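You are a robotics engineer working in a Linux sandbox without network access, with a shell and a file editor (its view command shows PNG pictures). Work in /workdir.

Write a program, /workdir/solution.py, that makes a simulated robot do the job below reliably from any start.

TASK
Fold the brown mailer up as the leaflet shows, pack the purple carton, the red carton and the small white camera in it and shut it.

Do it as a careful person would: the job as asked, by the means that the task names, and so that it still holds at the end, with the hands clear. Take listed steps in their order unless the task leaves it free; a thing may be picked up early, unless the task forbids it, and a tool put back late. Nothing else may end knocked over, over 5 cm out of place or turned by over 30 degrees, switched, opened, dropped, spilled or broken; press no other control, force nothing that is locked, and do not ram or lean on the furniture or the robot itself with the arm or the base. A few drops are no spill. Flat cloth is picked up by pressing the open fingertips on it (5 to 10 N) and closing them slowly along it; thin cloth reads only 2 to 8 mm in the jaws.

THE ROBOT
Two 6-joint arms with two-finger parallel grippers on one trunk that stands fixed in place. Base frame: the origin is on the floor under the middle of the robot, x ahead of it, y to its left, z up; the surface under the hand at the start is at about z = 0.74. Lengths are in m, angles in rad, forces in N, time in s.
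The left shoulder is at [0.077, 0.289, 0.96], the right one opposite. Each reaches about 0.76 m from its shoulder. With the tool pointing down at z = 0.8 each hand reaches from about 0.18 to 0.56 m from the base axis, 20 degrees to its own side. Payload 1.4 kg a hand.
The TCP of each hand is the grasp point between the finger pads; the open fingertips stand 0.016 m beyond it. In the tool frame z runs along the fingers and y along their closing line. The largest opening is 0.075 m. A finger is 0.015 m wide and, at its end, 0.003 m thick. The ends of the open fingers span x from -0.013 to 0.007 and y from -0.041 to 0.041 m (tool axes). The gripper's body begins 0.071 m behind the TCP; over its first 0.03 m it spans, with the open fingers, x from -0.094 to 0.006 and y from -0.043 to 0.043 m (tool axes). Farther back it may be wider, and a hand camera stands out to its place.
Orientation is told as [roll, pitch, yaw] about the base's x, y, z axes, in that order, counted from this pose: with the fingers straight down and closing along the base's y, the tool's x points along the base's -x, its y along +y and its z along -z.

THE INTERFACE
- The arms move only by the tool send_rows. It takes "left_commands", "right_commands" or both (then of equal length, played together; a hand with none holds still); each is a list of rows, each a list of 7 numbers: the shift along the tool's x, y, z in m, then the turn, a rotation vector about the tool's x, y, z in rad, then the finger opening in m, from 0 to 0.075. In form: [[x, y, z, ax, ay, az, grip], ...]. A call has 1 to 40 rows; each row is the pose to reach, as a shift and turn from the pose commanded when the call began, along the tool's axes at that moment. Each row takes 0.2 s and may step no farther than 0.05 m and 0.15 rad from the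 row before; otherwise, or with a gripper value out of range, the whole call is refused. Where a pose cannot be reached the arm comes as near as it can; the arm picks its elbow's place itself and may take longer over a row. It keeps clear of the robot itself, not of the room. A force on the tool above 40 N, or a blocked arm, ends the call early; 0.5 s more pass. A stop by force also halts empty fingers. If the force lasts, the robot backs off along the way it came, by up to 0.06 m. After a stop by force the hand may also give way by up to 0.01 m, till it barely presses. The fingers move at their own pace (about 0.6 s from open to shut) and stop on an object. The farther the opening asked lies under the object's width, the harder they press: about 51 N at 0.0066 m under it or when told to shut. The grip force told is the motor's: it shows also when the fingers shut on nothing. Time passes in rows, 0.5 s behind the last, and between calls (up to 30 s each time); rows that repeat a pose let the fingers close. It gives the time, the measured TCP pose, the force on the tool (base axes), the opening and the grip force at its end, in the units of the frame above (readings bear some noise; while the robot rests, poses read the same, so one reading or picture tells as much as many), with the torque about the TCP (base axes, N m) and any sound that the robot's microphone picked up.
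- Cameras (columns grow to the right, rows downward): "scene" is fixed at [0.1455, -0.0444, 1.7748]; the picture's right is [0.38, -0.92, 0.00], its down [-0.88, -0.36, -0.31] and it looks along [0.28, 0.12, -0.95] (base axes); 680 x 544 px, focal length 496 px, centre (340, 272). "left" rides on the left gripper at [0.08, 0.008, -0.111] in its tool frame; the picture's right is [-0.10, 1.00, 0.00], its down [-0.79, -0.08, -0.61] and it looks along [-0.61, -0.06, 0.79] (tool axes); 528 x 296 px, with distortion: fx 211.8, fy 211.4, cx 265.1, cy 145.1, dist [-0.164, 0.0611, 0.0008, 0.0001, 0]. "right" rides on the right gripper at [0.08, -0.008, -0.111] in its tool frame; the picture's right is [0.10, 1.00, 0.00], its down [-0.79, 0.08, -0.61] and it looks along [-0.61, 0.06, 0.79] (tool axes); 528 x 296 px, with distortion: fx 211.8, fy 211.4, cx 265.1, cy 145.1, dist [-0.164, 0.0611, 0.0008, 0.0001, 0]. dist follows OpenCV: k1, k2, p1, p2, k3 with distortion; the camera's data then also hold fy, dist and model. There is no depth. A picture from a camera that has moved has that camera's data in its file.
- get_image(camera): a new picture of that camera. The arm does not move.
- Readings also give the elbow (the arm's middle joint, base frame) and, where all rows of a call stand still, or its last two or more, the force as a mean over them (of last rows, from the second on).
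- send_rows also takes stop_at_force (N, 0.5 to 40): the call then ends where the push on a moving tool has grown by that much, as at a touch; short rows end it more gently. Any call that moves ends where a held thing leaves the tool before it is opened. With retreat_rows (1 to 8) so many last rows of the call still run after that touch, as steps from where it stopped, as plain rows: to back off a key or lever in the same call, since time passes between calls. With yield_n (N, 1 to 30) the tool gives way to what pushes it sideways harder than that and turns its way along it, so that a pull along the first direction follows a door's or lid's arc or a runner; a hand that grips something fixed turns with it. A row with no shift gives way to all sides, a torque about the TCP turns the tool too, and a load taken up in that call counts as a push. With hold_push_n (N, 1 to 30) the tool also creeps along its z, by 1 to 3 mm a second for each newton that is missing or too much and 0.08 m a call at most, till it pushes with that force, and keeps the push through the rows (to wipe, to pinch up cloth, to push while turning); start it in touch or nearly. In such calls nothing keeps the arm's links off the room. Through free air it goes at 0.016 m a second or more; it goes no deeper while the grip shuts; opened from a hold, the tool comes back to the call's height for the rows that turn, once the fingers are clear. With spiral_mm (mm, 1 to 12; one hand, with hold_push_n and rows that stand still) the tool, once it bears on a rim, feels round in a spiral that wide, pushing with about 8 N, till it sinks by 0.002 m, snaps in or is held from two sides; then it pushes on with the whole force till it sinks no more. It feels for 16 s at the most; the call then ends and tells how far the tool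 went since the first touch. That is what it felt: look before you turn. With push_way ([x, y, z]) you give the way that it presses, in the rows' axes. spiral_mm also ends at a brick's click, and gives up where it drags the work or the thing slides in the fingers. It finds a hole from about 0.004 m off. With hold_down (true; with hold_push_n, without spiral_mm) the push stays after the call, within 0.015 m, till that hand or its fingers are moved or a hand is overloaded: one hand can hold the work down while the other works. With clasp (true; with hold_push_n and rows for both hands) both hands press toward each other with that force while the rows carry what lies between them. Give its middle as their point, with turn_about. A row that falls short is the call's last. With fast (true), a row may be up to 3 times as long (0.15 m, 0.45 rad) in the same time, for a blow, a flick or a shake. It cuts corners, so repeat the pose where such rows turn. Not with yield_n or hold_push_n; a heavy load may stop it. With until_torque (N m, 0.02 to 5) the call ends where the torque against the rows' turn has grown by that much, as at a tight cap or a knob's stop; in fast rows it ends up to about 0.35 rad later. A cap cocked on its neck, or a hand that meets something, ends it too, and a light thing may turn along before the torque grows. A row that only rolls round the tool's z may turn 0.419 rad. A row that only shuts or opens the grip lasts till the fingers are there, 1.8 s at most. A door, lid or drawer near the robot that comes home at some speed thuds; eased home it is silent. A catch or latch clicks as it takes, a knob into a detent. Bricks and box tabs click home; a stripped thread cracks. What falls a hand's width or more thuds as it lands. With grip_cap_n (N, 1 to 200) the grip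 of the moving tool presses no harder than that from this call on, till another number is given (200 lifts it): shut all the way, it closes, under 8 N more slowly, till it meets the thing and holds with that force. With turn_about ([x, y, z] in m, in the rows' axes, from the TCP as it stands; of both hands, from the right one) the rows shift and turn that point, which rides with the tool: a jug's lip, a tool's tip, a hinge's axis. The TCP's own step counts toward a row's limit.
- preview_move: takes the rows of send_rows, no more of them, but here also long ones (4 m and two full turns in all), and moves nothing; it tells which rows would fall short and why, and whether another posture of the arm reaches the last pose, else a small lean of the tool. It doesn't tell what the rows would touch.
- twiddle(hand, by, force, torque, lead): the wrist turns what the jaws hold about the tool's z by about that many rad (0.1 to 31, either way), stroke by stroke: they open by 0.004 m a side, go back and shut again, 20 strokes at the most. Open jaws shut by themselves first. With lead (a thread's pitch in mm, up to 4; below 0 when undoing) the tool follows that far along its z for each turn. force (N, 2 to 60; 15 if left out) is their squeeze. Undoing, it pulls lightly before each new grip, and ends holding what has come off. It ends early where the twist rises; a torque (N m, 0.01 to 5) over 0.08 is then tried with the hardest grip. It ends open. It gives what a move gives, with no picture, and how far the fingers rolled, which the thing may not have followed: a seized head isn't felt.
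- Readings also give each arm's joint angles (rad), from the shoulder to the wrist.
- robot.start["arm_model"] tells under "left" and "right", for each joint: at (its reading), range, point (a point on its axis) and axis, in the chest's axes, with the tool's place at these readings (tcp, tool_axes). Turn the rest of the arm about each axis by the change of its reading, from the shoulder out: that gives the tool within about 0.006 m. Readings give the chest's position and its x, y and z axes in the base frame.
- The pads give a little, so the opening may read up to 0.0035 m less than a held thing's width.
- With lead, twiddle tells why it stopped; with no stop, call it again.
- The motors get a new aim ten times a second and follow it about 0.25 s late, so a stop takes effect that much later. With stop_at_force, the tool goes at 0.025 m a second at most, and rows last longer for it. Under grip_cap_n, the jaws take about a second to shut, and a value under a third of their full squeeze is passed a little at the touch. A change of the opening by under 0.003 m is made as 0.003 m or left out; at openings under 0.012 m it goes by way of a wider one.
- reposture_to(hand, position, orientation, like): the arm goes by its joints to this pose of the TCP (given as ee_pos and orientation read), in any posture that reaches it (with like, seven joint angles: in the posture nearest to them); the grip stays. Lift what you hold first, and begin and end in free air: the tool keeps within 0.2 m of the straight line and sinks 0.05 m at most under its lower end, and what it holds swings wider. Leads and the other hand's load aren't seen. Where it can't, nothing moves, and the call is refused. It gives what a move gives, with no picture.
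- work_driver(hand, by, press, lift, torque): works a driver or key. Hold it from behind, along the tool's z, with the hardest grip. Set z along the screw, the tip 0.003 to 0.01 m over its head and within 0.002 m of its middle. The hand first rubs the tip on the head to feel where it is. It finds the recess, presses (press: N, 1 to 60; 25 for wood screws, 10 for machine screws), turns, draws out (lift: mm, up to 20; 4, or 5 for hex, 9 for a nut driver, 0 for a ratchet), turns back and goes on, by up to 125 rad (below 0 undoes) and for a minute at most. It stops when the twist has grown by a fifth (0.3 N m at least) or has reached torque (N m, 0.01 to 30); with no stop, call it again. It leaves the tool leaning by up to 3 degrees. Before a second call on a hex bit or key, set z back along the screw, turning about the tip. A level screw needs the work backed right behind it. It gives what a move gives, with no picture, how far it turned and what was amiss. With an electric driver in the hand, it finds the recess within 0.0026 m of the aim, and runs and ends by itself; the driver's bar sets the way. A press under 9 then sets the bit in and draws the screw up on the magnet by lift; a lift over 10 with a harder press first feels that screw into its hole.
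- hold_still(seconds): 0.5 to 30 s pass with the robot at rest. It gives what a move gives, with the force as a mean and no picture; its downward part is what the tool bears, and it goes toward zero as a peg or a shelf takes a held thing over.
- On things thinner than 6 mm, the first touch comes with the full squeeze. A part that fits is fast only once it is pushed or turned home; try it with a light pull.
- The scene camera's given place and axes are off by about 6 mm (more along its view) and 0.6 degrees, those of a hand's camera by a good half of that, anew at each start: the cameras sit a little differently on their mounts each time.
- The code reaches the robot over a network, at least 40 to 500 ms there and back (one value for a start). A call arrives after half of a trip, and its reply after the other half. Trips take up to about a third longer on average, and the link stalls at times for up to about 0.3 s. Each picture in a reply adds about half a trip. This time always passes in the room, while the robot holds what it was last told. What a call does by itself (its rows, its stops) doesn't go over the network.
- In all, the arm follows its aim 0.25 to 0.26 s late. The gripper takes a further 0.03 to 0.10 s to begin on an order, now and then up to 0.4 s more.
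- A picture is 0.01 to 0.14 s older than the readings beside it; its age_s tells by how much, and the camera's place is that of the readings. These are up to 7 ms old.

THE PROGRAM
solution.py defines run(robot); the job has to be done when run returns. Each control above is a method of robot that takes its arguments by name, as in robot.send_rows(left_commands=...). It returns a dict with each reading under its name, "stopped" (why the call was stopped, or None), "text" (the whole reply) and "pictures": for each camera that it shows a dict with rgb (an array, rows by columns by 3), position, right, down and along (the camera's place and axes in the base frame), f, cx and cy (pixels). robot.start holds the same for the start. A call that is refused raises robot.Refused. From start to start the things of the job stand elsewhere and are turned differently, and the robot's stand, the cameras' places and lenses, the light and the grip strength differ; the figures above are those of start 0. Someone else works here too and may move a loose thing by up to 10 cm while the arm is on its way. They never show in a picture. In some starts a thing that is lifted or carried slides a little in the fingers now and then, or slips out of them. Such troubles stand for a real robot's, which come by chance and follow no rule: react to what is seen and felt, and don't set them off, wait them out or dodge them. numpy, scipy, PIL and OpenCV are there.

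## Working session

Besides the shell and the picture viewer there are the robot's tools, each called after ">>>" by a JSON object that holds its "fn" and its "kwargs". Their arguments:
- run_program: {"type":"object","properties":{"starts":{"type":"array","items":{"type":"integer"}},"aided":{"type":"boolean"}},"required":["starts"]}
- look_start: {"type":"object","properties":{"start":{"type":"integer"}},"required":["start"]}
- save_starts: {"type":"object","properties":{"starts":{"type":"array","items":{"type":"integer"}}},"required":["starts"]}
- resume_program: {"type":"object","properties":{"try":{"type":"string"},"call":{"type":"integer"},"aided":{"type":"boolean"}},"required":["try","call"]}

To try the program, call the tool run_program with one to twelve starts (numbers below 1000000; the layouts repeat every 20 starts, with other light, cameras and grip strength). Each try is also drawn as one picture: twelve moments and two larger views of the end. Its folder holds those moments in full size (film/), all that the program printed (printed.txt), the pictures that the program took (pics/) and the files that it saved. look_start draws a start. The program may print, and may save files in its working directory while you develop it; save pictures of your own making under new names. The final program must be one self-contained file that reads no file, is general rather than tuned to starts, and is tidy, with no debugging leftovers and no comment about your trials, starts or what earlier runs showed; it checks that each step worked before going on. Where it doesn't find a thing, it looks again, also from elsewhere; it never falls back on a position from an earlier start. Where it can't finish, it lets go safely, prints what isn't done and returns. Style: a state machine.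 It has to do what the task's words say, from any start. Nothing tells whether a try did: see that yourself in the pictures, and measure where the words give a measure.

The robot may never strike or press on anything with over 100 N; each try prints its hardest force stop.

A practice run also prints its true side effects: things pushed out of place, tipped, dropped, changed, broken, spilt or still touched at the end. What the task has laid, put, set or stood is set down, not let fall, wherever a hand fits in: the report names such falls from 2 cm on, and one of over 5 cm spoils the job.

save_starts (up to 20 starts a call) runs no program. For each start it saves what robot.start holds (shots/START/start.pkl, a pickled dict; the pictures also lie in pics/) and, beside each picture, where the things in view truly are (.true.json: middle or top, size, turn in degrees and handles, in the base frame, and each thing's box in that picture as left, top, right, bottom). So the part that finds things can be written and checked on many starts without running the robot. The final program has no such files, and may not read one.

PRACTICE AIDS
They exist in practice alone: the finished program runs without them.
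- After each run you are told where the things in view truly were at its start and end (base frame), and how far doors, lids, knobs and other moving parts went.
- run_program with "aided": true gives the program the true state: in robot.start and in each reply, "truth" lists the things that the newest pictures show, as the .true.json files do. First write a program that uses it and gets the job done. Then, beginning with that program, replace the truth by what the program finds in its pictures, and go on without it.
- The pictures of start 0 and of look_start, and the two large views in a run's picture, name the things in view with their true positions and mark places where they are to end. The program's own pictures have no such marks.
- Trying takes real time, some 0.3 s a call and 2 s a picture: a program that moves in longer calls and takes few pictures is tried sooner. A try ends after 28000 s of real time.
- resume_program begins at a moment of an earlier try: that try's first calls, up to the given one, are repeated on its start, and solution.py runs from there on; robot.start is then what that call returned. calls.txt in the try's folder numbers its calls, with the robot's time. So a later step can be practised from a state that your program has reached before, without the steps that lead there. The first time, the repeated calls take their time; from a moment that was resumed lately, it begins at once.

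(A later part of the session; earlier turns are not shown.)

```bash
cd /workdir && cat src/e_cell.py src/f_steps.py
```

```text
# ---------------------------------------------------------------- the work place

def tool_axes(sign, ahead, inward, yaw):
    """Fingers turned by yaw about the vertical, then tilted to point ahead and inward; mirrored if sign is -1."""
    return rot(np.array([-sign * inward, -ahead, 0]) * DEG) @ rot_z(sign * yaw * DEG) @ DOWN


class Way(NamedTuple):
    """A way point, told for the left side in mm, degrees and N."""

    tip: Sequence                   # the middle between the fingertips, or the end of one finger's pad
    angles: Sequence                # ahead, inward, yaw
    opening: float = 0
    finger: int = 0                 # 1 or -1: which finger the tip is
    push: Sequence = (0, 0, 0)
    grip: float = None              # the opening asked for, where the jaws are to squeeze
    bear: Sequence = (0, 0, 0)      # where the push is to act, from the tip

    def up(self, height):
        return self._replace(tip=np.add(self.tip, (0, 0, height)))

    def within(self, frame, sign):
        """Tool pose, opening and wrench in the base frame."""
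        axes = tool_axes(sign, *self.angles)
        lever = axes @ [0, sign * self.finger * self.opening / 2, 16] * MM
        point, force, bear = np.array([self.tip, self.push, self.bear], float) * [1, sign, 1]
        wrench = np.array([force, np.cross(lever + bear * MM, force)]) @ frame[:3, :3].T
        return frame @ pose(point * MM - lever, axes), (self.opening if self.grip is None else self.grip) * MM, wrench.ravel()


def stance(frame, sign, *way):
    return Way(*way).within(frame, sign)


ROOM = on_table(0, 0, 0)
SURVEY = [((20, 130, 150), (0, 0, 0)), ((100, 140, 50), (0, 20, -70)), ((100, 140, 50), (0, 42, -70)),
          ((40, 120, 70), (11, 4, 45)), ((-10, 110, 90), (13, 15, -20))]


class Cell:
    """The robot, the mailer and what is known of them."""

    def __init__(self, robot):
        self.arms = Arms(robot)
        self.left, self.right = self.arms.hands["left"], self.arms.hands["right"]
        self.both = (self.left, self.right)
        self.box = None
        self.angles = {}

    def survey(self):
        """Find the flat blank and calibrate the hands on it."""
        for hand in self.both:
            self.arms.anchor(hand)
        self.arms.move({hand: [stance(ROOM, hand.sign, (330, 130, 200), (0, 0, 0), 75)] for hand in self.both})
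        sightings, frame = [], None
        for tip, angles in [(None, None)] + SURVEY:
            if tip:
                self.arms.move({hand: [stance(frame, hand.sign, tip, angles, 75)] for hand in self.both})
            views = [self.arms.look(hand.side) for hand in self.both]
            for view in views:
                guess = self.box if self.box is not None else search_blank(view)[0]
                place, spread, count = fit_to_blank(view, guess)
                if count > 90:
                    sightings.append((view, place, spread))
            if self.box is None:
                self.box = search_blank(views[0])[0]
            self.box = calibrate(self.both, sightings, self.box)
            if frame is None:
                frame = on_table(0.33, np.clip(self.box[1, 3], -0.03, 0.08), 0)
        self.sightings = sightings

    def go(self, ways, speed=0.2, frame=None, **options):
        """Move hands along way points: tuples of stance()'s arguments, each told for the hand's own side."""
        frame = self.box if frame is None else frame
        paths = {hand: [stance(frame, hand.sign, *point) for point in points] for hand, points in ways.items()}
        return self.arms.move(paths, speed, **options)

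    def note(self, tag):
        pass


# ---------------------------------------------------------------- folding

PRESS = 22      # N with which one hand holds the mailer down
AHEAD, OUT, UP = np.eye(3)


def resistance(angle, length):
    """Torque in N mm that folds a crease of this length, in mm, to an angle."""
    return 1.4 * length * min(angle + 10, 0.44 * angle + 24) * DEG


def on_panel(name, point, **angles):
    """Where a point of the flat blank is once it is folded, in mm."""
    frames = panel_frames(np.eye(4), {key.replace("_", " "): angle for key, angle in angles.items()})
    return carry(frames[name], np.array([*point, CARD / 2]) * MM) / MM


class Flap:
    """A flap that lies on the table, told for the left side; crease is the point of it next to the working finger."""

    def __init__(self, crease, outward, reach, length, aside):
        self.crease, self.outward = np.array([*crease, 0.0]), outward
        self.reach, self.length, self.aside = reach, length, aside
        self.finger = 1 if outward[1] else -1

    def along(self, angle):
        return self.outward * np.cos(angle * DEG) + UP * np.sin(angle * DEG)

    def onward(self, angle):
        return self.along(angle + 90)

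    def spot(self, angle, radius, crease=None):
        """A point on the flap's outer face."""
        crease = self.crease + UP * CARD / 2 if crease is None else crease
        return crease + self.along(angle) * radius - self.onward(angle) * CARD / 2

    def tilt(self, lead, share=0):
        """The tool's angles with a pad facing the flap; lead tilts the fingertip towards the crease."""
        aside = np.interp(share, (0, 1), self.aside)
        return (aside, lead, 0) if self.finger > 0 else (lead, aside, -90)

    def contact(self, angle, radius, force, crease=None):
        """Way point that bears on the flap: the pad under its edge at first, later the fingertip on its face."""
        share = min(1, angle / 100)
        lead = 10 + 18 * share
        under = self.spot(angle, self.reach, crease) - UP * min(16, 0.013 * self.reach * angle)
        tip = under + np.clip((angle - 45) / 40, 0, 1) * (self.spot(angle, radius, crease) - under)
        slope = min(90 - angle, lead + 22)
        push = self.along(180 - slope) * force / np.sin((slope + angle) * DEG)
        return Way(tip + 2 * UP, self.tilt(lead, min(1, 1.5 * share)), 60 - 38 * share, self.finger, push)


FRONT_WALL = Flap((-61.5, 55), -AHEAD, 70.5, 200, (12, 30))
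BACK_EAR = Flap((90, 99.7), OUT, 56.3, 66, (20, 20))
INNER_WALL = Flap((-10, 181.5), OUT, 68.5, 116, (12, 22))


class Folder(Cell):
    def pin(self, hand, u, v, angles):
        """Hold the mailer's bottom down with the closed fingers."""
        self.go({hand: [((u, v + 40, 120), angles), ((u, v, 60), angles), ((u, v, 14), angles)]})
        self.press(hand, Way((u, v, 4), angles))

    def hover(self, hand, u=20, v=130, opening=0):
        return {hand: [((u, v, 130), (10, 15, 0), opening)]}

    def press(self, hand, way):
        self.pinned = hand, way._replace(push=-PRESS * UP)
        self.go({hand: [way, self.pinned[1]]}, 0.06)

    def unpin(self, *then):
        hand, hold = self.pinned
        eased = hold._replace(push=(0, 0, 0))
        self.go({hand: [eased, eased.up(25), *then]})

    def work(self, hand, points, speed, brace=0.55, **options):
        """Move one hand while the other, which holds the mailer, pushes back."""
        holder, hold = self.pinned
        counter = [hold._replace(push=np.add(hold.push, brace * np.multiply(Way(*point).push, (-1, 1, 0)))) for point in points]
        return self.go({hand: points, holder: counter}, speed, **options)

    def where(self, hand, finger=0):
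        """Where a fingertip is on the mailer, told for the left side in mm."""
        return carry(inverse(self.box) @ hand.pose, [0, hand.sign * finger * hand.width / 2, 0.016]) / MM * [1, hand.sign, 1]

    def slide(self, target):
        """Draw the mailer over the table to a pose, with the fingertips of both hands."""
        start, u = self.box, np.clip(350 - (self.box[0, 3] + target[0, 3]) / 2 / MM, -45, 50)
        touch = Way((u, 62, 4), (0, 28, 0), push=-7 * UP)
        self.go({hand: [touch._replace(push=(0, 0, 0)).up(height) for height in (70, 10)] for hand in self.both})
        self.go({hand: [touch._replace(push=(0, 0, 0)), touch] for hand in self.both}, 0.06)

        def fingertips():
            return np.array([carry(hand.pose, [0, 0, 0.016]) for hand in self.both])

        held = carry(inverse(start), fingertips())
        for _ in range(3):
            misses = carry(target, held) - fingertips()
            if np.linalg.norm(misses[:, :2], axis=1).max() < 0.005:
                break
            drags = [3.2 * miss / max(np.linalg.norm(miss), 0.008) @ target[:3, :3] * (1, hand.sign, 0) for hand, miss in zip(self.both, misses)]
            for frame in (self.box, target):
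                self.go({hand: [touch._replace(push=touch.push + drag)] for hand, drag in zip(self.both, drags)}, 0.08, frame)
            (left, right), (from_left, from_right) = fingertips(), held
            yaw = np.arctan2(*(left - right)[1::-1]) - np.arctan2(*(from_left - from_right)[1::-1])
            self.box = on_table(*((left + right) / 2 - rot_z(yaw) @ held.mean(axis=0))[:2], yaw)
        eased = [Way(self.where(hand), touch.angles) for hand in self.both]
        self.go({hand: [way._replace(push=touch.push), way, way.up(60)] for hand, way in zip(self.both, eased)}, 0.12)

    def abut(self, hand, flap, span, force):
        """Slide a pad over the table up to a flat flap's edge."""
        edge = flap.spot(0, flap.reach) + 2.5 * UP
        landing = Way(edge + 9 * flap.outward, flap.tilt(7), span, flap.finger)
        self.go({hand: [landing.up(40), landing.up(10)]})
        self.work(hand, [landing, landing._replace(push=-3 * UP)], 0.06)
        abutting = landing._replace(tip=edge, push=-3 * UP - force * flap.outward)
        self.work(hand, [abutting], 0.03)
        self.trace(hand, ['edge'], abutting, 0)
        return landing, abutting

    def flick(self, hand, flap):
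        """Raise a small flat flap by the friction of a pad on its edge."""
        landing, abutting = self.abut(hand, flap, 50, 5)
        lifted = abutting._replace(tip=flap.spot(34, flap.reach) + 2 * UP, push=-4 * flap.along(24))
        self.work(hand, [lifted], 0.2)
        self.trace(hand, ['lifted'], lifted, 0)
        self.go({hand: [landing.up(36)]})

    def prise(self, hand, flap, rock=26, more=0.0):
        """Raise a flat flap: one finger stands behind its crease, the other grips its edge and is rocked up."""
        span = min(75, flap.reach + 12)
        pivot = flap.spot(0, flap.reach + 8 - span) + (CARD + 1.5) * UP

        def rocked(lead, press=0, grip=None):
            return Way(pivot, flap.tilt(lead), span if grip is None else span - 6, -flap.finger, -press * UP, grip)

        outside = Way(flap.spot(0, flap.reach + 8) + 2 * UP, flap.tilt(7), span, flap.finger)
        self.go({hand: [outside.up(40), outside.up(10)]})
        self.go({hand: [outside, outside._replace(push=-12 * UP)]}, 0.06)
        table = self.where(hand, flap.finger)[2]
        self.go({hand: [outside.up(4), rocked(-3).up(3), rocked(-3), rocked(-3, 18)]}, 0.06)
        touch = (self.where(hand, -flap.finger)[2] - table) / span / DEG + 0.4 + more
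        self.go({hand: [rocked(touch, 18)]}, 0.03)
        print('table %.1f touch %.1f' % (table, touch), self.tip(hand, flap.finger), self.tip(hand, -flap.finger))
        shut = span - 24
        self.go({hand: [rocked(touch, 18)._replace(grip=shut)] * 3 + [rocked(touch - 1, 18)._replace(grip=shut)]}, grip_cap_n=12)
        for lead in (-3, -10, -18, -rock):
            print(lead, self.tip(hand, flap.finger), self.tip(hand, -flap.finger), hand.width, hand.force, self.live()[:30])
            self.go({hand: [rocked(lead, 18, shut)]})
        width = hand.width / MM
        self.trace(hand, ['rocked'], rocked(0), 0)
        free = rocked(-rock)._replace(opening=min(75, width + 4))
        self.go({hand: [free.up(2), free.up(6), rocked(4 - rock).up(12), rocked(0).up(45)]})
        return width > shut + 3

    def get_under(self, hand, flap):
        outside = Way(flap.spot(0, flap.reach + 9), flap.tilt(9), 60, flap.finger)
        self.go({hand: [outside.up(45), outside.up(12)]})
        self.go({hand: [outside.up(2)]}, 0.04)

    def drive(self, hand, way, steps, speed=0.08, **options):
        """Follow way(step, extra force), which gives a way point and its direction; the extra force makes up for lag."""
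        extra = 0
        for first in range(0, len(steps), 2):
            points, directions = zip(*(way(step, extra) for step in steps[first:first + 2]))
            self.work(hand, points, speed, **options)
            lag = (points[-1].tip - self.where(hand, points[-1].finger)) @ directions[-1]
            extra = np.clip(extra + 0.15 * np.clip(lag, -10, 15), -2, 5)
            self.trace(hand, steps[first:first + 2], points[-1], extra)
        return lag

    def turn_over(self, hand, flap, last, force):
        """Fold a raised flap over to an angle, from which it springs back to about a right angle."""
        radius = flap.reach - 14

        def way(angle, extra):
            return flap.contact(angle, radius, resistance(angle, flap.length) / (radius + 4) + extra), flap.onward(angle)

        self.get_under(hand, flap)
        self.drive(hand, way, np.linspace(12, last, round(last / 28) * 2))
        self.work(hand, [flap.contact(last, radius, force)], 0.08, rest=12)
        self.note("over*")
        clear = flap.contact(70, radius, 0)
        self.work(hand, [flap.contact(angle, radius, 0) for angle in np.linspace(last, 70, 5)[1:]]
                  + [clear._replace(tip=clear.tip + 8 * flap.outward + 40 * UP)], 0.14)

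    def fold_front_ear(self, hand, wall=81):
        """Pinch a front ear from above and turn it right round, so that it springs back to about a right angle."""

        def hold(angle, opening, wall):
            return Way(on_panel("left front ear", (-110, 139), front=wall, left_front_ear=angle), (6, 0, min(64, 90 - angle)), opening)

        self.go({hand: [hold(0, 36, wall).up(60), hold(0, 36, wall)]})
        self.work(hand, [hold(20, 0, wall + 3)], 0.05, grip_cap_n=20, rest=1)
        self.trace(hand, ['grip'], hold(20, 0, wall + 3), 0)
        self.work(hand, [hold(angle, 0, 85) for angle in (*range(40, 161, 20), 168)], 0.2, rest=10)
        self.note("ear*")
        self.work(hand, [hold(angle, 0, 85) for angle in (130, 100)] + [hold(88, 24, 85), hold(88, 24, 85).up(55)], 0.2)

    def raise_back_wall(self, hand):
        """Pull the back wall up by its ear, and stay there to hold it."""

        def hold(angle, extra=0.0, opening=0):
            point = on_panel("left back ear", (105, 122), back=angle, left_back_ear=90)
            onward = np.cross(point - (61.5, point[1], CARD / 2), OUT)
            force = resistance(angle, 200) / np.linalg.norm(onward) * (angle > 0) + extra
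            return Way(point, (np.interp(angle, (0, 45, 90), (20, 38, 50)), 0, 0), opening, 0, force * unit(onward)), unit(onward)

        self.go({hand: [hold(0, 0, 36)[0].up(70), hold(0, 0, 36)[0]]})
        self.work(hand, [hold(0)[0]], 0.1, grip_cap_n=14, rest=2)
        self.drive(hand, hold, (8, 20, 35, 50, 65, 78, 86, 92))
        self.note("back*")
        return hold(92, 1.5)[0]

    def clamp_ears(self, hand):
        """Pinch both ears of one side at once and draw them down, which sets the front and back walls upright."""
        across = Way((8, 99.7, 34), (32, 0, 0), 40)
        self.go({hand: [across.up(80), across]})
        self.work(hand, [across._replace(opening=0)], 0.1, grip_cap_n=8, rest=3)
        self.trace(hand, ['across'], across, 0)
        low = Way((12, 99.7, 18), across.angles, push=-14 * UP)
        self.work(hand, [low], 0.05)
        self.trace(hand, ['down'], low, 0)
        self.work(hand, [low], 0.05, grip_cap_n=200, rest=3)
        self.trace(hand, ['hard'], low, 0)
        return Way(self.where(hand), across.angles, push=-PRESS * UP, bear=-25 * OUT)

    def roll_side(self, hand):
        """Raise a side flap, roll its inner wall over the ears and pinch it home."""
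        flap, radius = INNER_WALL, 54
        u = flap.crease[0]

        def crease(outer, roll):
            return np.array([u, 103.5, CARD / 2]) + 71 * flap.along(outer) + 7 * flap.along(outer + roll / 2)

        def lift(angle, extra):
            outer = np.interp(angle, (10, 25, 50, 105), (0, 6, 16, 60))
            return flap.contact(angle, 60, 0.5 + angle / 100 + extra, crease(outer, angle - outer)), flap.onward(angle)

        def straddle(angle, extra=0.0):
            """The inner fingertip bears on the inner wall; the outer one comes to back the outer wall."""
            outer, lead, opening, inward, down = (np.interp(angle, (43, 62, 96, 123, 145, 172, 200, 230, 270), row) for row in (
                (26, 40, 67, 85, 87, 88, 89, 90, 90), (33, 33, 33, 33, 33, 27, 17, 8, 0), (0, 0, 30, 55, 72, 70, 61, 42, 10),
                (0.5, 1.0, 1.6, 1.5, 1.0, 0.5, 0.5, 1.5, 2.7), (-0.5, -0.3, 0.2, 1.2, 2, 2.7, 3, 2.5, 0)))
            tip = flap.contact(angle, radius, 0, crease(outer, angle - outer)).tip + 3 * OUT * (angle < 130) - 2 * UP
            direction = flap.onward(min(angle, 190))
            return Way(tip, (22, lead, 0), opening, -1, -inward * OUT - down * UP + extra * direction), direction

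        self.get_under(hand, flap)
        self.drive(hand, lift, np.linspace(12, 105, 8))
        self.work(hand, [lift(angle, -1)[0] for angle in (80, 55)] + [((u, 245, z), (22, 15, 0), 45, 1) for z in (80, 112)], 0.14, grip_cap_n=200)
        self.note("raised*")
        self.work(hand, [((u, 243, 112), (22, 22, 0), opening) for opening in (20, 0)] + [((u, 240, 72), (22, 30, 0), 0)], 0.14)
        self.drive(hand, straddle, (45, 62, 80, 96, 110, 123, 135, 147, 160, 172))
        self.note("flat*")
        self.drive(hand, straddle, (186, 200, 215, 230))
        self.note("half*")
        for angle in (243, 252, 260, 266, 270):
            self.work(hand, [straddle(angle)[0]], 0.08)
            self.trace(hand, [angle], straddle(angle)[0], 0)
        self.note("down*")
```

```bash
cd /workdir && cat dev/dbg.py dev/e22.py dev/mk.sh; cat src/d_calib.py
```

```text
# ---------------------------------------------------------------- development only
import builtins, pickle, time
np.set_printoptions(precision=4, suppress=True, linewidth=200)
_LOG = open('out.txt', 'w')
def print(*a): builtins.print(*a, file=_LOG, flush=True)
def tool(az, tilt, yaw):
    return rot(np.array([np.sin(az * DEG), -np.cos(az * DEG), 0]) * tilt * DEG) @ rot_z(yaw * DEG) @ DOWN
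VIEWS = ((170, 25), (90, 10)); QUIET = False; TRACE = False
RESUME = None
class Counted:
    def __init__(s, robot): s._r = robot; s.n = 0; s.start = robot.start; s.Refused = robot.Refused
    def __getattr__(s, k):
        f = getattr(s._r, k)
        def call(**a): s.n += 1; return f(**a)
        return call
class Dev(Folder):
    def __init__(s, robot):
        s.rep = type(robot).__name__ == 'Rep'; s.tr = {}; s.tbox = None; s.at = None
        if not s.rep: robot = Counted(robot)
        if RESUME and not s.rep: robot.start = dict(robot.start, **RESUME['start']); robot.n = RESUME['n']
        super().__init__(robot); s.robot = robot
        if RESUME and not s.rep:
            s.at = RESUME['name']; s.__dict__.update(RESUME['cell'])
            for h in s.both: h.__dict__.update(RESUME[h.side]); h.push = np.r_[h.push, 0, 0, 0][:6]
            if isinstance(getattr(s, 'pinned', None), tuple): s.pinned = (s.arms.hands[s.pinned[0]], Way(*(s.pinned[1] if len(s.pinned) == 2 else s.pinned[1:])))
    def ck(s, name):
        if s.rep: return
        plain = lambda v: isinstance(v, (np.ndarray, dict, float, int, str, type(None)))
        st = dict(name=name, n=s.robot.n, start={k: v for k, v in {**s.robot.start, **s.arms.reply}.items() if k not in ('pictures', 'text')}, cell={k: v for k, v in s.__dict__.items() if plain(v) and k not in ('at', 'rep')})
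        if getattr(s, 'pinned', None): st['cell']['pinned'] = (s.pinned[0].side, tuple(s.pinned[1]))
        for h in s.both: st[h.side] = {k: v for k, v in h.__dict__.items() if plain(v)}
        pickle.dump(st, open(f'ck_{name}.pkl', 'wb')); print('CK', name, s.robot.n, 't=%.0f' % s.arms.reply['t'])
    def begin(s):
        if s.rep: s.box = s.robot.base()
        else:
            s.survey(); s.truth('left', 'right'); s.tbox = s.truebox(); s.box0 = s.box
    def truebox(s):
        m = s.tr['brown mailer']; yaw = (m['yaw'] + 90) * DEG
        return on_table(*m['centre'][:2], yaw)
    def refresh(s):
        if s.rep: B = s.robot.base(); s.box = on_table(B[0, 3], B[1, 3], rotvec(B[:3, :3])[2])
        else: s.box = s.box0 @ inverse(s.tbox) @ s.truebox()
    def truth(s, *cams, tag='', views=()):
        if s.rep:
            print(tag, s.robot.report())
            if views: s.robot.snap(*views, tag=tag)
            s.tr = {k: dict(now=v) for k, v in s.robot.angles().items()}; return s.tr
        seen = {}
        for c in cams or ('scene', 'left', 'right'):
            r = s.robot.get_image(camera=c)
            for t in r.get('truth') or []: seen[t['name'].replace('brown mailer ', '')] = t
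        sh = lambda n: n.replace('left ', 'l').replace('right ', 'r').replace('front ear', 'FE').replace('back ear', 'BE')
        m = seen.get('brown mailer', {})
        if tag or s.changed(seen): print(tag, '   box', m.get('centre'), m.get('yaw'), m.get('tilt'), ' '.join('%s=%.0f' % (sh(k), t['now']) for k, t in seen.items() if abs(t.get('now', 0) - s.tr.get(k, {}).get('now', 0)) >= 1))
        s.tr.update(seen); return s.tr
    def note(s, tag):
        if s.rep and QUIET and tag[:4] != 'rest': return
        s.truth(tag=tag, views=VIEWS if '*' in tag else ())
    def go(s, ways, speed=0.2, frame=None, say=False, **opts):
        st = super().go(ways, speed, frame, **opts); r = s.arms.reply; f = s.box if frame is None else frame
        extra = {k: v for k, v in r.items() if not (k.startswith(('left_', 'right_', 'chest', 'left joints', 'right joints')) or k in ('text', 't', 'truth', 'pictures', 'stopped', 'stops so far'))}
        if st or extra: print('   **', (st or '')[:80], extra)
        for h, v in ways.items():
            w = Way(*v[-1]); sg = h.sign
            p = carry(inverse(f) @ h.pose, np.array([0, sg * w[3] * h.width / 2, .016])) * 1000 * [1, sg, 1]
            if say or (np.linalg.norm(p - w[0]) > 12 and not (len(ways) > 1 and h is getattr(s, 'pinned', [0])[0]) and not TRACE): print('  %.0f' % r['t'], h.side[0], 'cmd', np.round(w[0]), 'err', np.round(p - w[0], 1), 'F', np.round(f[:3, :3].T @ h.force * [1, sg, 1], 1), 'w %.1f' % (h.width * 1000))
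        return st
    def trace(s, h, steps, w, extra):
        if TRACE: print('   ', steps[-1] if isinstance(steps[-1], str) else round(steps[-1]), 'err', np.round(s.where(h, w[3]) - w[0], 1), 'x%.1f w%.1f' % (extra, h.width * 1000), s.live())
    def dump(s, *names):
        B = inverse(s.truebox())
        for n in names:
            t = s.tr[n]; print('     ', n, np.round(carry(B, t['centre']) * 1000, 1), {k: v for k, v in t.items() if k not in ('name', 'box', 'centre')})
    def changed(s, seen): return any(abs(t.get('now', 0) - s.tr.get(k, {}).get('now', 0)) >= 1 for k, t in seen.items())
    def tip(s, h, finger=0): return np.round(carry(inverse(s.box) @ h.pose, [0, h.sign * finger * h.width / 2, .016]) * 1000 * [1, h.sign, 1], 1)
    def live(s):
        if s.rep: return s.robot.report()
        sh = lambda n: n.replace('brown mailer ', '').replace('left ', 'l').replace('right ', 'r').replace('front ear', 'FE').replace('back ear', 'BE').replace(' wall', '')
        T = s.arms.reply.get('truth') or []; m = [t for t in T if t['name'] == 'brown mailer']
        for t in T: s.tr[t['name'].replace('brown mailer ', '')] = t
        return ' '.join('%s=%.0f' % (sh(t['name']), t['now']) for t in T if abs(t.get('now', 0)) >= 1) + ''.join(' box %s %s t%s' % (t['centre'], t['yaw'], t['tilt']) for t in m)
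    def mv(s, h, pts, speed=.1, tag='', **o):
        st = Cell.go(s, {h: pts}, speed, **o); w = Way(*pts[-1])
        print(tag, np.round(w[0]), 'err', np.round(s.tip(h, w[3]) - w[0], 1), 'F', h.force * [1, h.sign, 1], 'w%.0f' % (h.width * 1000), s.live(), (st or '')[:90], *[v for k, v in s.arms.reply.items() if 'sound' in k or 'heard' in k]); return st
SETUP=dict(box=(.369,.002,-2)); TRACE=True; VIEWS=((200,35),); FIRST=0; STOP='be2'; FROM=None
def stages(c):
    h,o=c.both[::-1] if FIRST else c.both
    def start():
        c.begin(); c.go({**c.hover(h),**c.hover(o)}); c.truth('left','right')
    def slide():
        c.slide(on_table(.385,c.box[1,3],0)); b=c.box; c.note('slid'); c.refresh(); print('belief err',gap(c.box,b)[[0,1,5]]*[1000,1000,57.3])
    def be(h):
        c.go({h:[((20,160,120),(15,7,0),50,1),((80,165,90),(20,7,0),50,1)]})
        for i in range(3):
            c.flick(h,BACK_EAR); c.note('set')
            if c.tr[h.side+' back ear']['now']>3: break
        c.turn_over(h,BACK_EAR,170,3.5); c.note('rest*'); c.refresh()
    def front():
        c.pin(o,0,15,(0,45,0)); c.go({h:[((-110,105,90),(4,16,-90),75,-1)]})
        assert c.prise(h,FRONT_WALL)
        c.note('set'); c.refresh(); c.turn_over(h,FRONT_WALL,138,10); c.note('rest'); c.refresh()
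    def fe1():
        c.go({h:[((-80,120,130),(15,15,-50),30),((-70,145,120),(6,0,0),36)]}); c.fold_front_ear(h); c.note('rest*'); c.refresh()
    def fe2():
        c.go(c.hover(h)); c.unpin(((0,40,100),(0,35,0)),*c.hover(o)[o])
        c.pin(h,20,50,(0,22,0)); c.go({o:[((-70,145,120),(6,0,0),36)]}); c.fold_front_ear(o); c.note('rest*'); c.refresh()
    def back():
        c.unpin(((0,20,40),(25,18,0)),((-5,10,14),(30,18,0))); c.press(h,Way((-5,10,4),(30,18,0)))
        c.go({o:[((95,110,100),(20,0,0),36)]}); held=c.raise_back_wall(o)
        c.go({o:[held._replace(push=held.push-8*UP)]},grip_cap_n=200,rest=2)
        c.unpin(((-5,20,60),(30,15,0)),((0,70,110),(30,5,0),40)); c.pinned=o,held._replace(push=held.push-8*UP); c.note('held*')
    def clamp():
        hold=c.clamp_ears(h); c.go({h:[hold]}); c.pinned=h,hold; c.note('clamped*')
        w=Way(c.where(o),(50,0,0),30); c.go({o:[w,w._replace(tip=w.tip+(-25,0,45))]}); c.note('free*')
    def side(o,h):
        c.go({o:[((-10,160,120),(22,7,0),75,1),((-10,250,80),(12,7,0),75,1)]})
        assert c.prise(o,INNER_WALL)
        c.note('set'); c.refresh(); c.roll_side(o)
    return dict(start=start,slide=slide,front=front,fe1=fe1,be1=lambda:be(h),fe2=fe2,be2=lambda:be(o),back=back,clamp=clamp,side1=lambda:side(o,h))
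def run(robot):
    c=Dev(robot); on=not (c.at or FROM)
    if FROM: c.begin()
    for name,f in stages(c).items():
        if name==FROM: on=True
        if on:
            print('--',name)
            try: f()
            except AssertionError: print('FAILED'); return
            c.ck(name)
        if name==c.at: on=True; c.truth('left','right')
        if name==STOP: break
#!/bin/bash
# dev/mk.sh [-r RUNNUMBER CHECKPOINT] EXP...
cd /workdir; R=""
if [ "$1" = -r ]; then R=$(python3 -c "
import pickle,base64,glob,sys,zlib
f=glob.glob('runs/$2_*/ck_$3.pkl')[0]; b=open(f,'rb').read()
print('import base64,zlib; RESUME=pickle.loads(zlib.decompress(base64.b64decode(%r)))'%base64.b64encode(zlib.compress(b)).decode()); print('resume try',f.split('/')[1],'call',pickle.loads(b)['n'],file=sys.stderr)"); shift 3; fi
(cat src/[a-y]_*.py dev/dbg.py; echo "$R"; cat $(for e in "$@"; do echo dev/$e.py; done)) > solution.py; python3 -m py_compile solution.py


# ---------------------------------------------------------------- pictures

class View:
    """A picture with the place of its camera."""

    def __init__(self, picture, hand=None):
        self.rgb, self.hand = picture["rgb"], hand
        self.focal = np.array([picture["f"], picture.get("fy", picture["f"])])
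        self.centre = np.array([picture["cx"], picture["cy"]])
        self.dist = np.array(picture.get("dist", np.zeros(5)))
        u, _, v = np.linalg.svd(np.array([picture["right"], picture["down"], picture["along"]]).T)
        self.given = pose(picture["position"], u @ v)
        if hand:
            self.joints, self.width = hand.joints + hand.bend(hand.joints, hand.heading), hand.width
            self.seat = inverse(hand.chain.forward(hand.joints)) @ self.given
        self.place = self.expected()
        logs = np.log(cv2.GaussianBlur(self.rgb.astype(np.float32), (0, 0), 0.8) + 4)
        self.light = logs.mean(axis=2)
        self.warmth = logs @ np.float32([1, -1.5, 0.5])     # higher on card than on the table, in light and shade
        self.free = ~self.own_gripper()

    def expected(self):
        if not self.hand:
            return self.given
        return self.hand.chain.forward(self.joints + self.hand.offset) @ self.seat @ nudge(self.hand.mount)

    def project(self, points, place=None):
        local = carry(inverse(self.place if place is None else place), points)
        depth = np.maximum(local[..., 2], 1e-3)
        x, y = local[..., 0] / depth, local[..., 1] / depth
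        k1, k2, p1, p2, _ = self.dist
        r2 = np.minimum(x * x + y * y, 9.0)
        scale = 1 + k1 * r2 + k2 * r2 * r2
        flat = np.stack([x * scale + 2 * p1 * x * y + p2 * (r2 + 2 * x * x),
                         y * scale + p1 * (r2 + 2 * y * y) + 2 * p2 * x * y], axis=-1)
        return np.clip(flat * self.focal + self.centre, -5000, 5000)

    def shows(self, pixels):
        """Which of these pixels are in the picture and not on the camera's own gripper."""
        seen = np.all((pixels > 6) & (pixels < np.array(self.free.shape[::-1]) - 6), axis=-1)
        seen[seen] = self.free[pixels[seen, 1].astype(int), pixels[seen, 0].astype(int)]
        return seen

    def own_gripper(self):
        """Mask of the pixels that the camera's own gripper covers."""
        mask = np.zeros(self.rgb.shape[:2], np.uint8)
        if self.hand:
            for sign in (1, -1):
                finger = np.array([(7, 0, 16), (7, 3, 16), (-8, 0, 16), (7, 0, -70), (7, 27, -60), (-94, 0, -60),
                                   (-94, 25, -60), (7, 27, -75)]) * MM
                pixels = self.project((finger + [0, self.width / 2, 0]) * [1, sign, 1], self.seat @ nudge(self.hand.mount))
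                cv2.fillConvexPoly(mask, cv2.convexHull(pixels.astype(np.int32)), 1)
            mask[222:, 130:400] = 1
            mask = cv2.dilate(mask, np.ones((17, 17), np.uint8))
        return mask > 0


def blank_rim():
    """Points along the rim of the flat blank, and their outward directions."""
    outlines = [(outline / MM).astype(np.float32) for *_, outline in PANELS.values()]
    points, normals = [], []
    for outline in outlines:
        for a, b in zip(outline, np.roll(outline, -1, axis=0)):
            count = max(1, int(np.linalg.norm(b - a) / 4))
            normal = unit([b[1] - a[1], a[0] - b[0]])
            for point in a + (b - a) * ((np.arange(count) + 0.5) / count)[:, None]:
                if all(cv2.pointPolygonTest(other, tuple(point + normal * out), False) < 0
                       for other in outlines for out in (2, 5, 8)):
                    points.append([*point, CARD])
                    normals.append([*normal, 0])
    return np.array(points) * MM, np.array(normals)


RIM, RIM_OUT = blank_rim()
STEP_KERNEL = np.r_[np.linspace(0.4, 1, 8), 0, -np.linspace(1, 0.4, 8)] / 5.6


def find_steps(image, pixels, normals, radius, highest):
    """Offset along each normal, and height, of the best downward step in an image."""
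    along = np.arange(-radius - 4, radius + 4.01, 0.5)
    tangents = normals[:, ::-1] * [-1, 1]
    profile = 0
    for aside in (-2, 0, 2):
        line = (pixels + aside * tangents)[:, None] + normals[:, None] * along[:, None]
        profile = profile + map_coordinates(image, [line[..., 1], line[..., 0]], order=1, mode="nearest") / 3
    steps = np.lib.stride_tricks.sliding_window_view(profile, len(STEP_KERNEL), axis=1) @ STEP_KERNEL
    steps[steps > highest] = 0
    along = along[8:-8]
    best = (steps * np.exp(-(along / radius) ** 2 / 2)).argmax(axis=1)
    height = steps[np.arange(len(best)), best]
    weight = np.maximum(steps - 0.7 * height[:, None], 0) * (np.abs(along - along[best][:, None]) < 2.1)
    return (weight * along).sum(axis=1) / (weight.sum(axis=1) + 1e-9), height


def search_blank(view):
    """Rough pose of the flat blank as this picture has it, and the share of its rim that shows there."""
    cell, reach = 0.004, 4
    xs, ys = np.arange(-0.1, 0.95, cell), np.arange(-0.6, 0.7, cell)
    ground = np.stack([*np.meshgrid(xs, ys, indexing="ij"), np.full((len(xs), len(ys)), TABLE)], axis=-1)
    pixels = view.project(ground).astype(np.float32)
    warmth = cv2.GaussianBlur(cv2.remap(view.warmth, pixels[..., 0], pixels[..., 1], cv2.INTER_LINEAR), (0, 0), 1)
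    seen = view.shows(pixels)
    steps = []
    for angle in np.arange(16) * np.pi / 8:
        shift = np.round(np.array([np.cos(angle), np.sin(angle)]) * reach).astype(int)
        step = np.roll(warmth, shift, (0, 1)) - np.roll(warmth, -shift, (0, 1))
        valid = np.roll(seen, shift, (0, 1)) & np.roll(seen, -shift, (0, 1))
        steps.append(np.where(valid, np.where(step < 0.17, np.clip(step / 0.06, -0.5, 1), 0) - 0.2, 0).astype(np.float32))
    rows, columns = slice(65, 175), slice(90, 230)      # where the mailer's middle may lie
    best = (-1, None)
    for yaw in np.radians(np.arange(-45, 46, 3)):
        cells = np.round(RIM[::2] @ rot_z(yaw).T / cell).astype(int)
        ways = np.round((np.arctan2(RIM_OUT[::2, 1], RIM_OUT[::2, 0]) + yaw) * 8 / np.pi).astype(int) % 16
        score = sum(steps[way][rows.start + i:rows.stop + i, columns.start + j:columns.stop + j]
                    for (i, j, _), way in zip(cells, ways)) / len(cells)
        i, j = np.unravel_index(score.argmax(), score.shape)
        if score[i, j] > best[0]:
            best = (score[i, j], on_table(xs[rows][i], ys[columns][j], yaw))
    return best[::-1]


def fit_to_blank(view, blank):
    """The camera's place in the frame of the flat blank, how sure that is, and the number of rim points that agree."""
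    start = inverse(blank) @ view.place
    change = np.zeros(6)
    for radius in (14, 14, 10, 7, 5, 4, 3, 3):
        place = start @ nudge(change)
        pixels = view.project(RIM, place)
        tangents = view.project(RIM + np.cross(RIM_OUT, [0, 0, MM]), place) - pixels
        normals = tangents[:, ::-1] * [1, -1] / (np.linalg.norm(tangents, axis=1)[:, None] + 1e-9)
        normals *= np.sign(((view.project(RIM + RIM_OUT * MM, place) - pixels) * normals).sum(axis=1))[:, None]
        seen = view.shows(pixels)
        offsets, heights = find_steps(view.warmth, pixels, normals, radius, 0.16)
        seen &= heights > 0.03
        slopes = np.stack([((view.project(RIM, start @ nudge(change + d * 1e-4)) - pixels) * normals).sum(axis=1) / 1e-4
                           for d in np.eye(6)], axis=1)
        prior = np.diag(1 / np.repeat([0.01, 0.05], 3) ** 2) * radius ** 2 / 4
        weights = seen * 1.0
        for _ in range(6):
            knowledge = slopes.T @ (weights[:, None] * slopes)
            step = np.linalg.solve(knowledge + prior, slopes.T @ (weights * offsets) - prior @ change)
            misses = offsets - slopes @ step
            weights = seen / (1 + (4 * misses / radius) ** 2)
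        change += step
    spread = np.linalg.inv(knowledge / 9 + prior * 0.01)
    return start @ nudge(change), spread, int((seen & (np.abs(misses) < 1)).sum())


FINGERTIP = np.array([6, 0.7, 16]) * MM       # the corner that stands highest in the hand's picture


def find_fingertips(views):
    """Pixels of the two fingertips, which stay dark in all of a hand's pictures."""
    view = views[0]
    bright = np.max([cv2.GaussianBlur(v.rgb[..., 0].astype(np.float32), (0, 0), 0.6) for v in views], axis=0)
    found = []
    for sign in (1, -1):
        point = (FINGERTIP + [0, view.width / 2, 0]) * [1, sign, 1]
        left, top = np.round(view.project(point, view.seat)).astype(int) - 20
        patch = cv2.resize(bright[top:top + 52, left:left + 40], None, fx=4, fy=4, interpolation=cv2.INTER_CUBIC)
        dark = np.percentile(patch[-40:], 15)
        rows = np.percentile(patch[:80], 30)
        _, labels = cv2.connectedComponents((patch < 0.55 * dark + 0.45 * rows).astype(np.uint8))
        counts = np.bincount(labels[-8:].ravel(), minlength=2)
        ys, xs = np.nonzero(labels == 1 + counts[1:].argmax())
        if len(ys) > 500 and ys.min() > 4:
            apex = np.array([xs[ys < ys.min() + 6].mean(), ys.min()])
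            found.append((point, (apex + 0.5) / 4 - 0.5 + [left, top]))
    return found


def calibrate(hands, sightings, blank):
    """Fit joint offsets, camera mounts and the blank's pose to the sightings of the blank. Returns that pose."""
    tips = {hand: find_fingertips([view for view, *_ in sightings if view.hand is hand]) for hand in hands}
    seats = {view.hand: view for view, *_ in sightings}
    weights = [np.linalg.inv(np.linalg.cholesky(spread + np.diag(np.repeat([0.001, 0.002], 3) ** 2)))
               for _, _, spread in sightings]
    usual = np.r_[[0.1, 0.1, 0.3], np.tile(np.repeat([0.03, 0.03, 0.003, 0.006], 3), len(hands))]

    def apply(values):
        for hand, part in zip(hands, values[3:].reshape(-1, 12)):
            hand.offset, hand.mount = part[:6], part[6:]
        return blank @ nudge([values[0], values[1], 0, 0, 0, values[2]])

    def misses(scaled):
        base = apply(scaled * usual)
        result = [scaled]
        result += [weight @ gap(view.expected(), base @ place) for (view, place, _), weight in zip(sightings, weights)]
        result += [(pixel - seats[hand].project(point, seats[hand].seat @ nudge(hand.mount))) / 0.7
                   for hand in hands for point, pixel in tips[hand]]
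        return np.concatenate(result)

    return apply(least_squares(misses, np.zeros(len(usual)), loss="soft_l1", f_scale=2, ftol=1e-4).x * usual)
```

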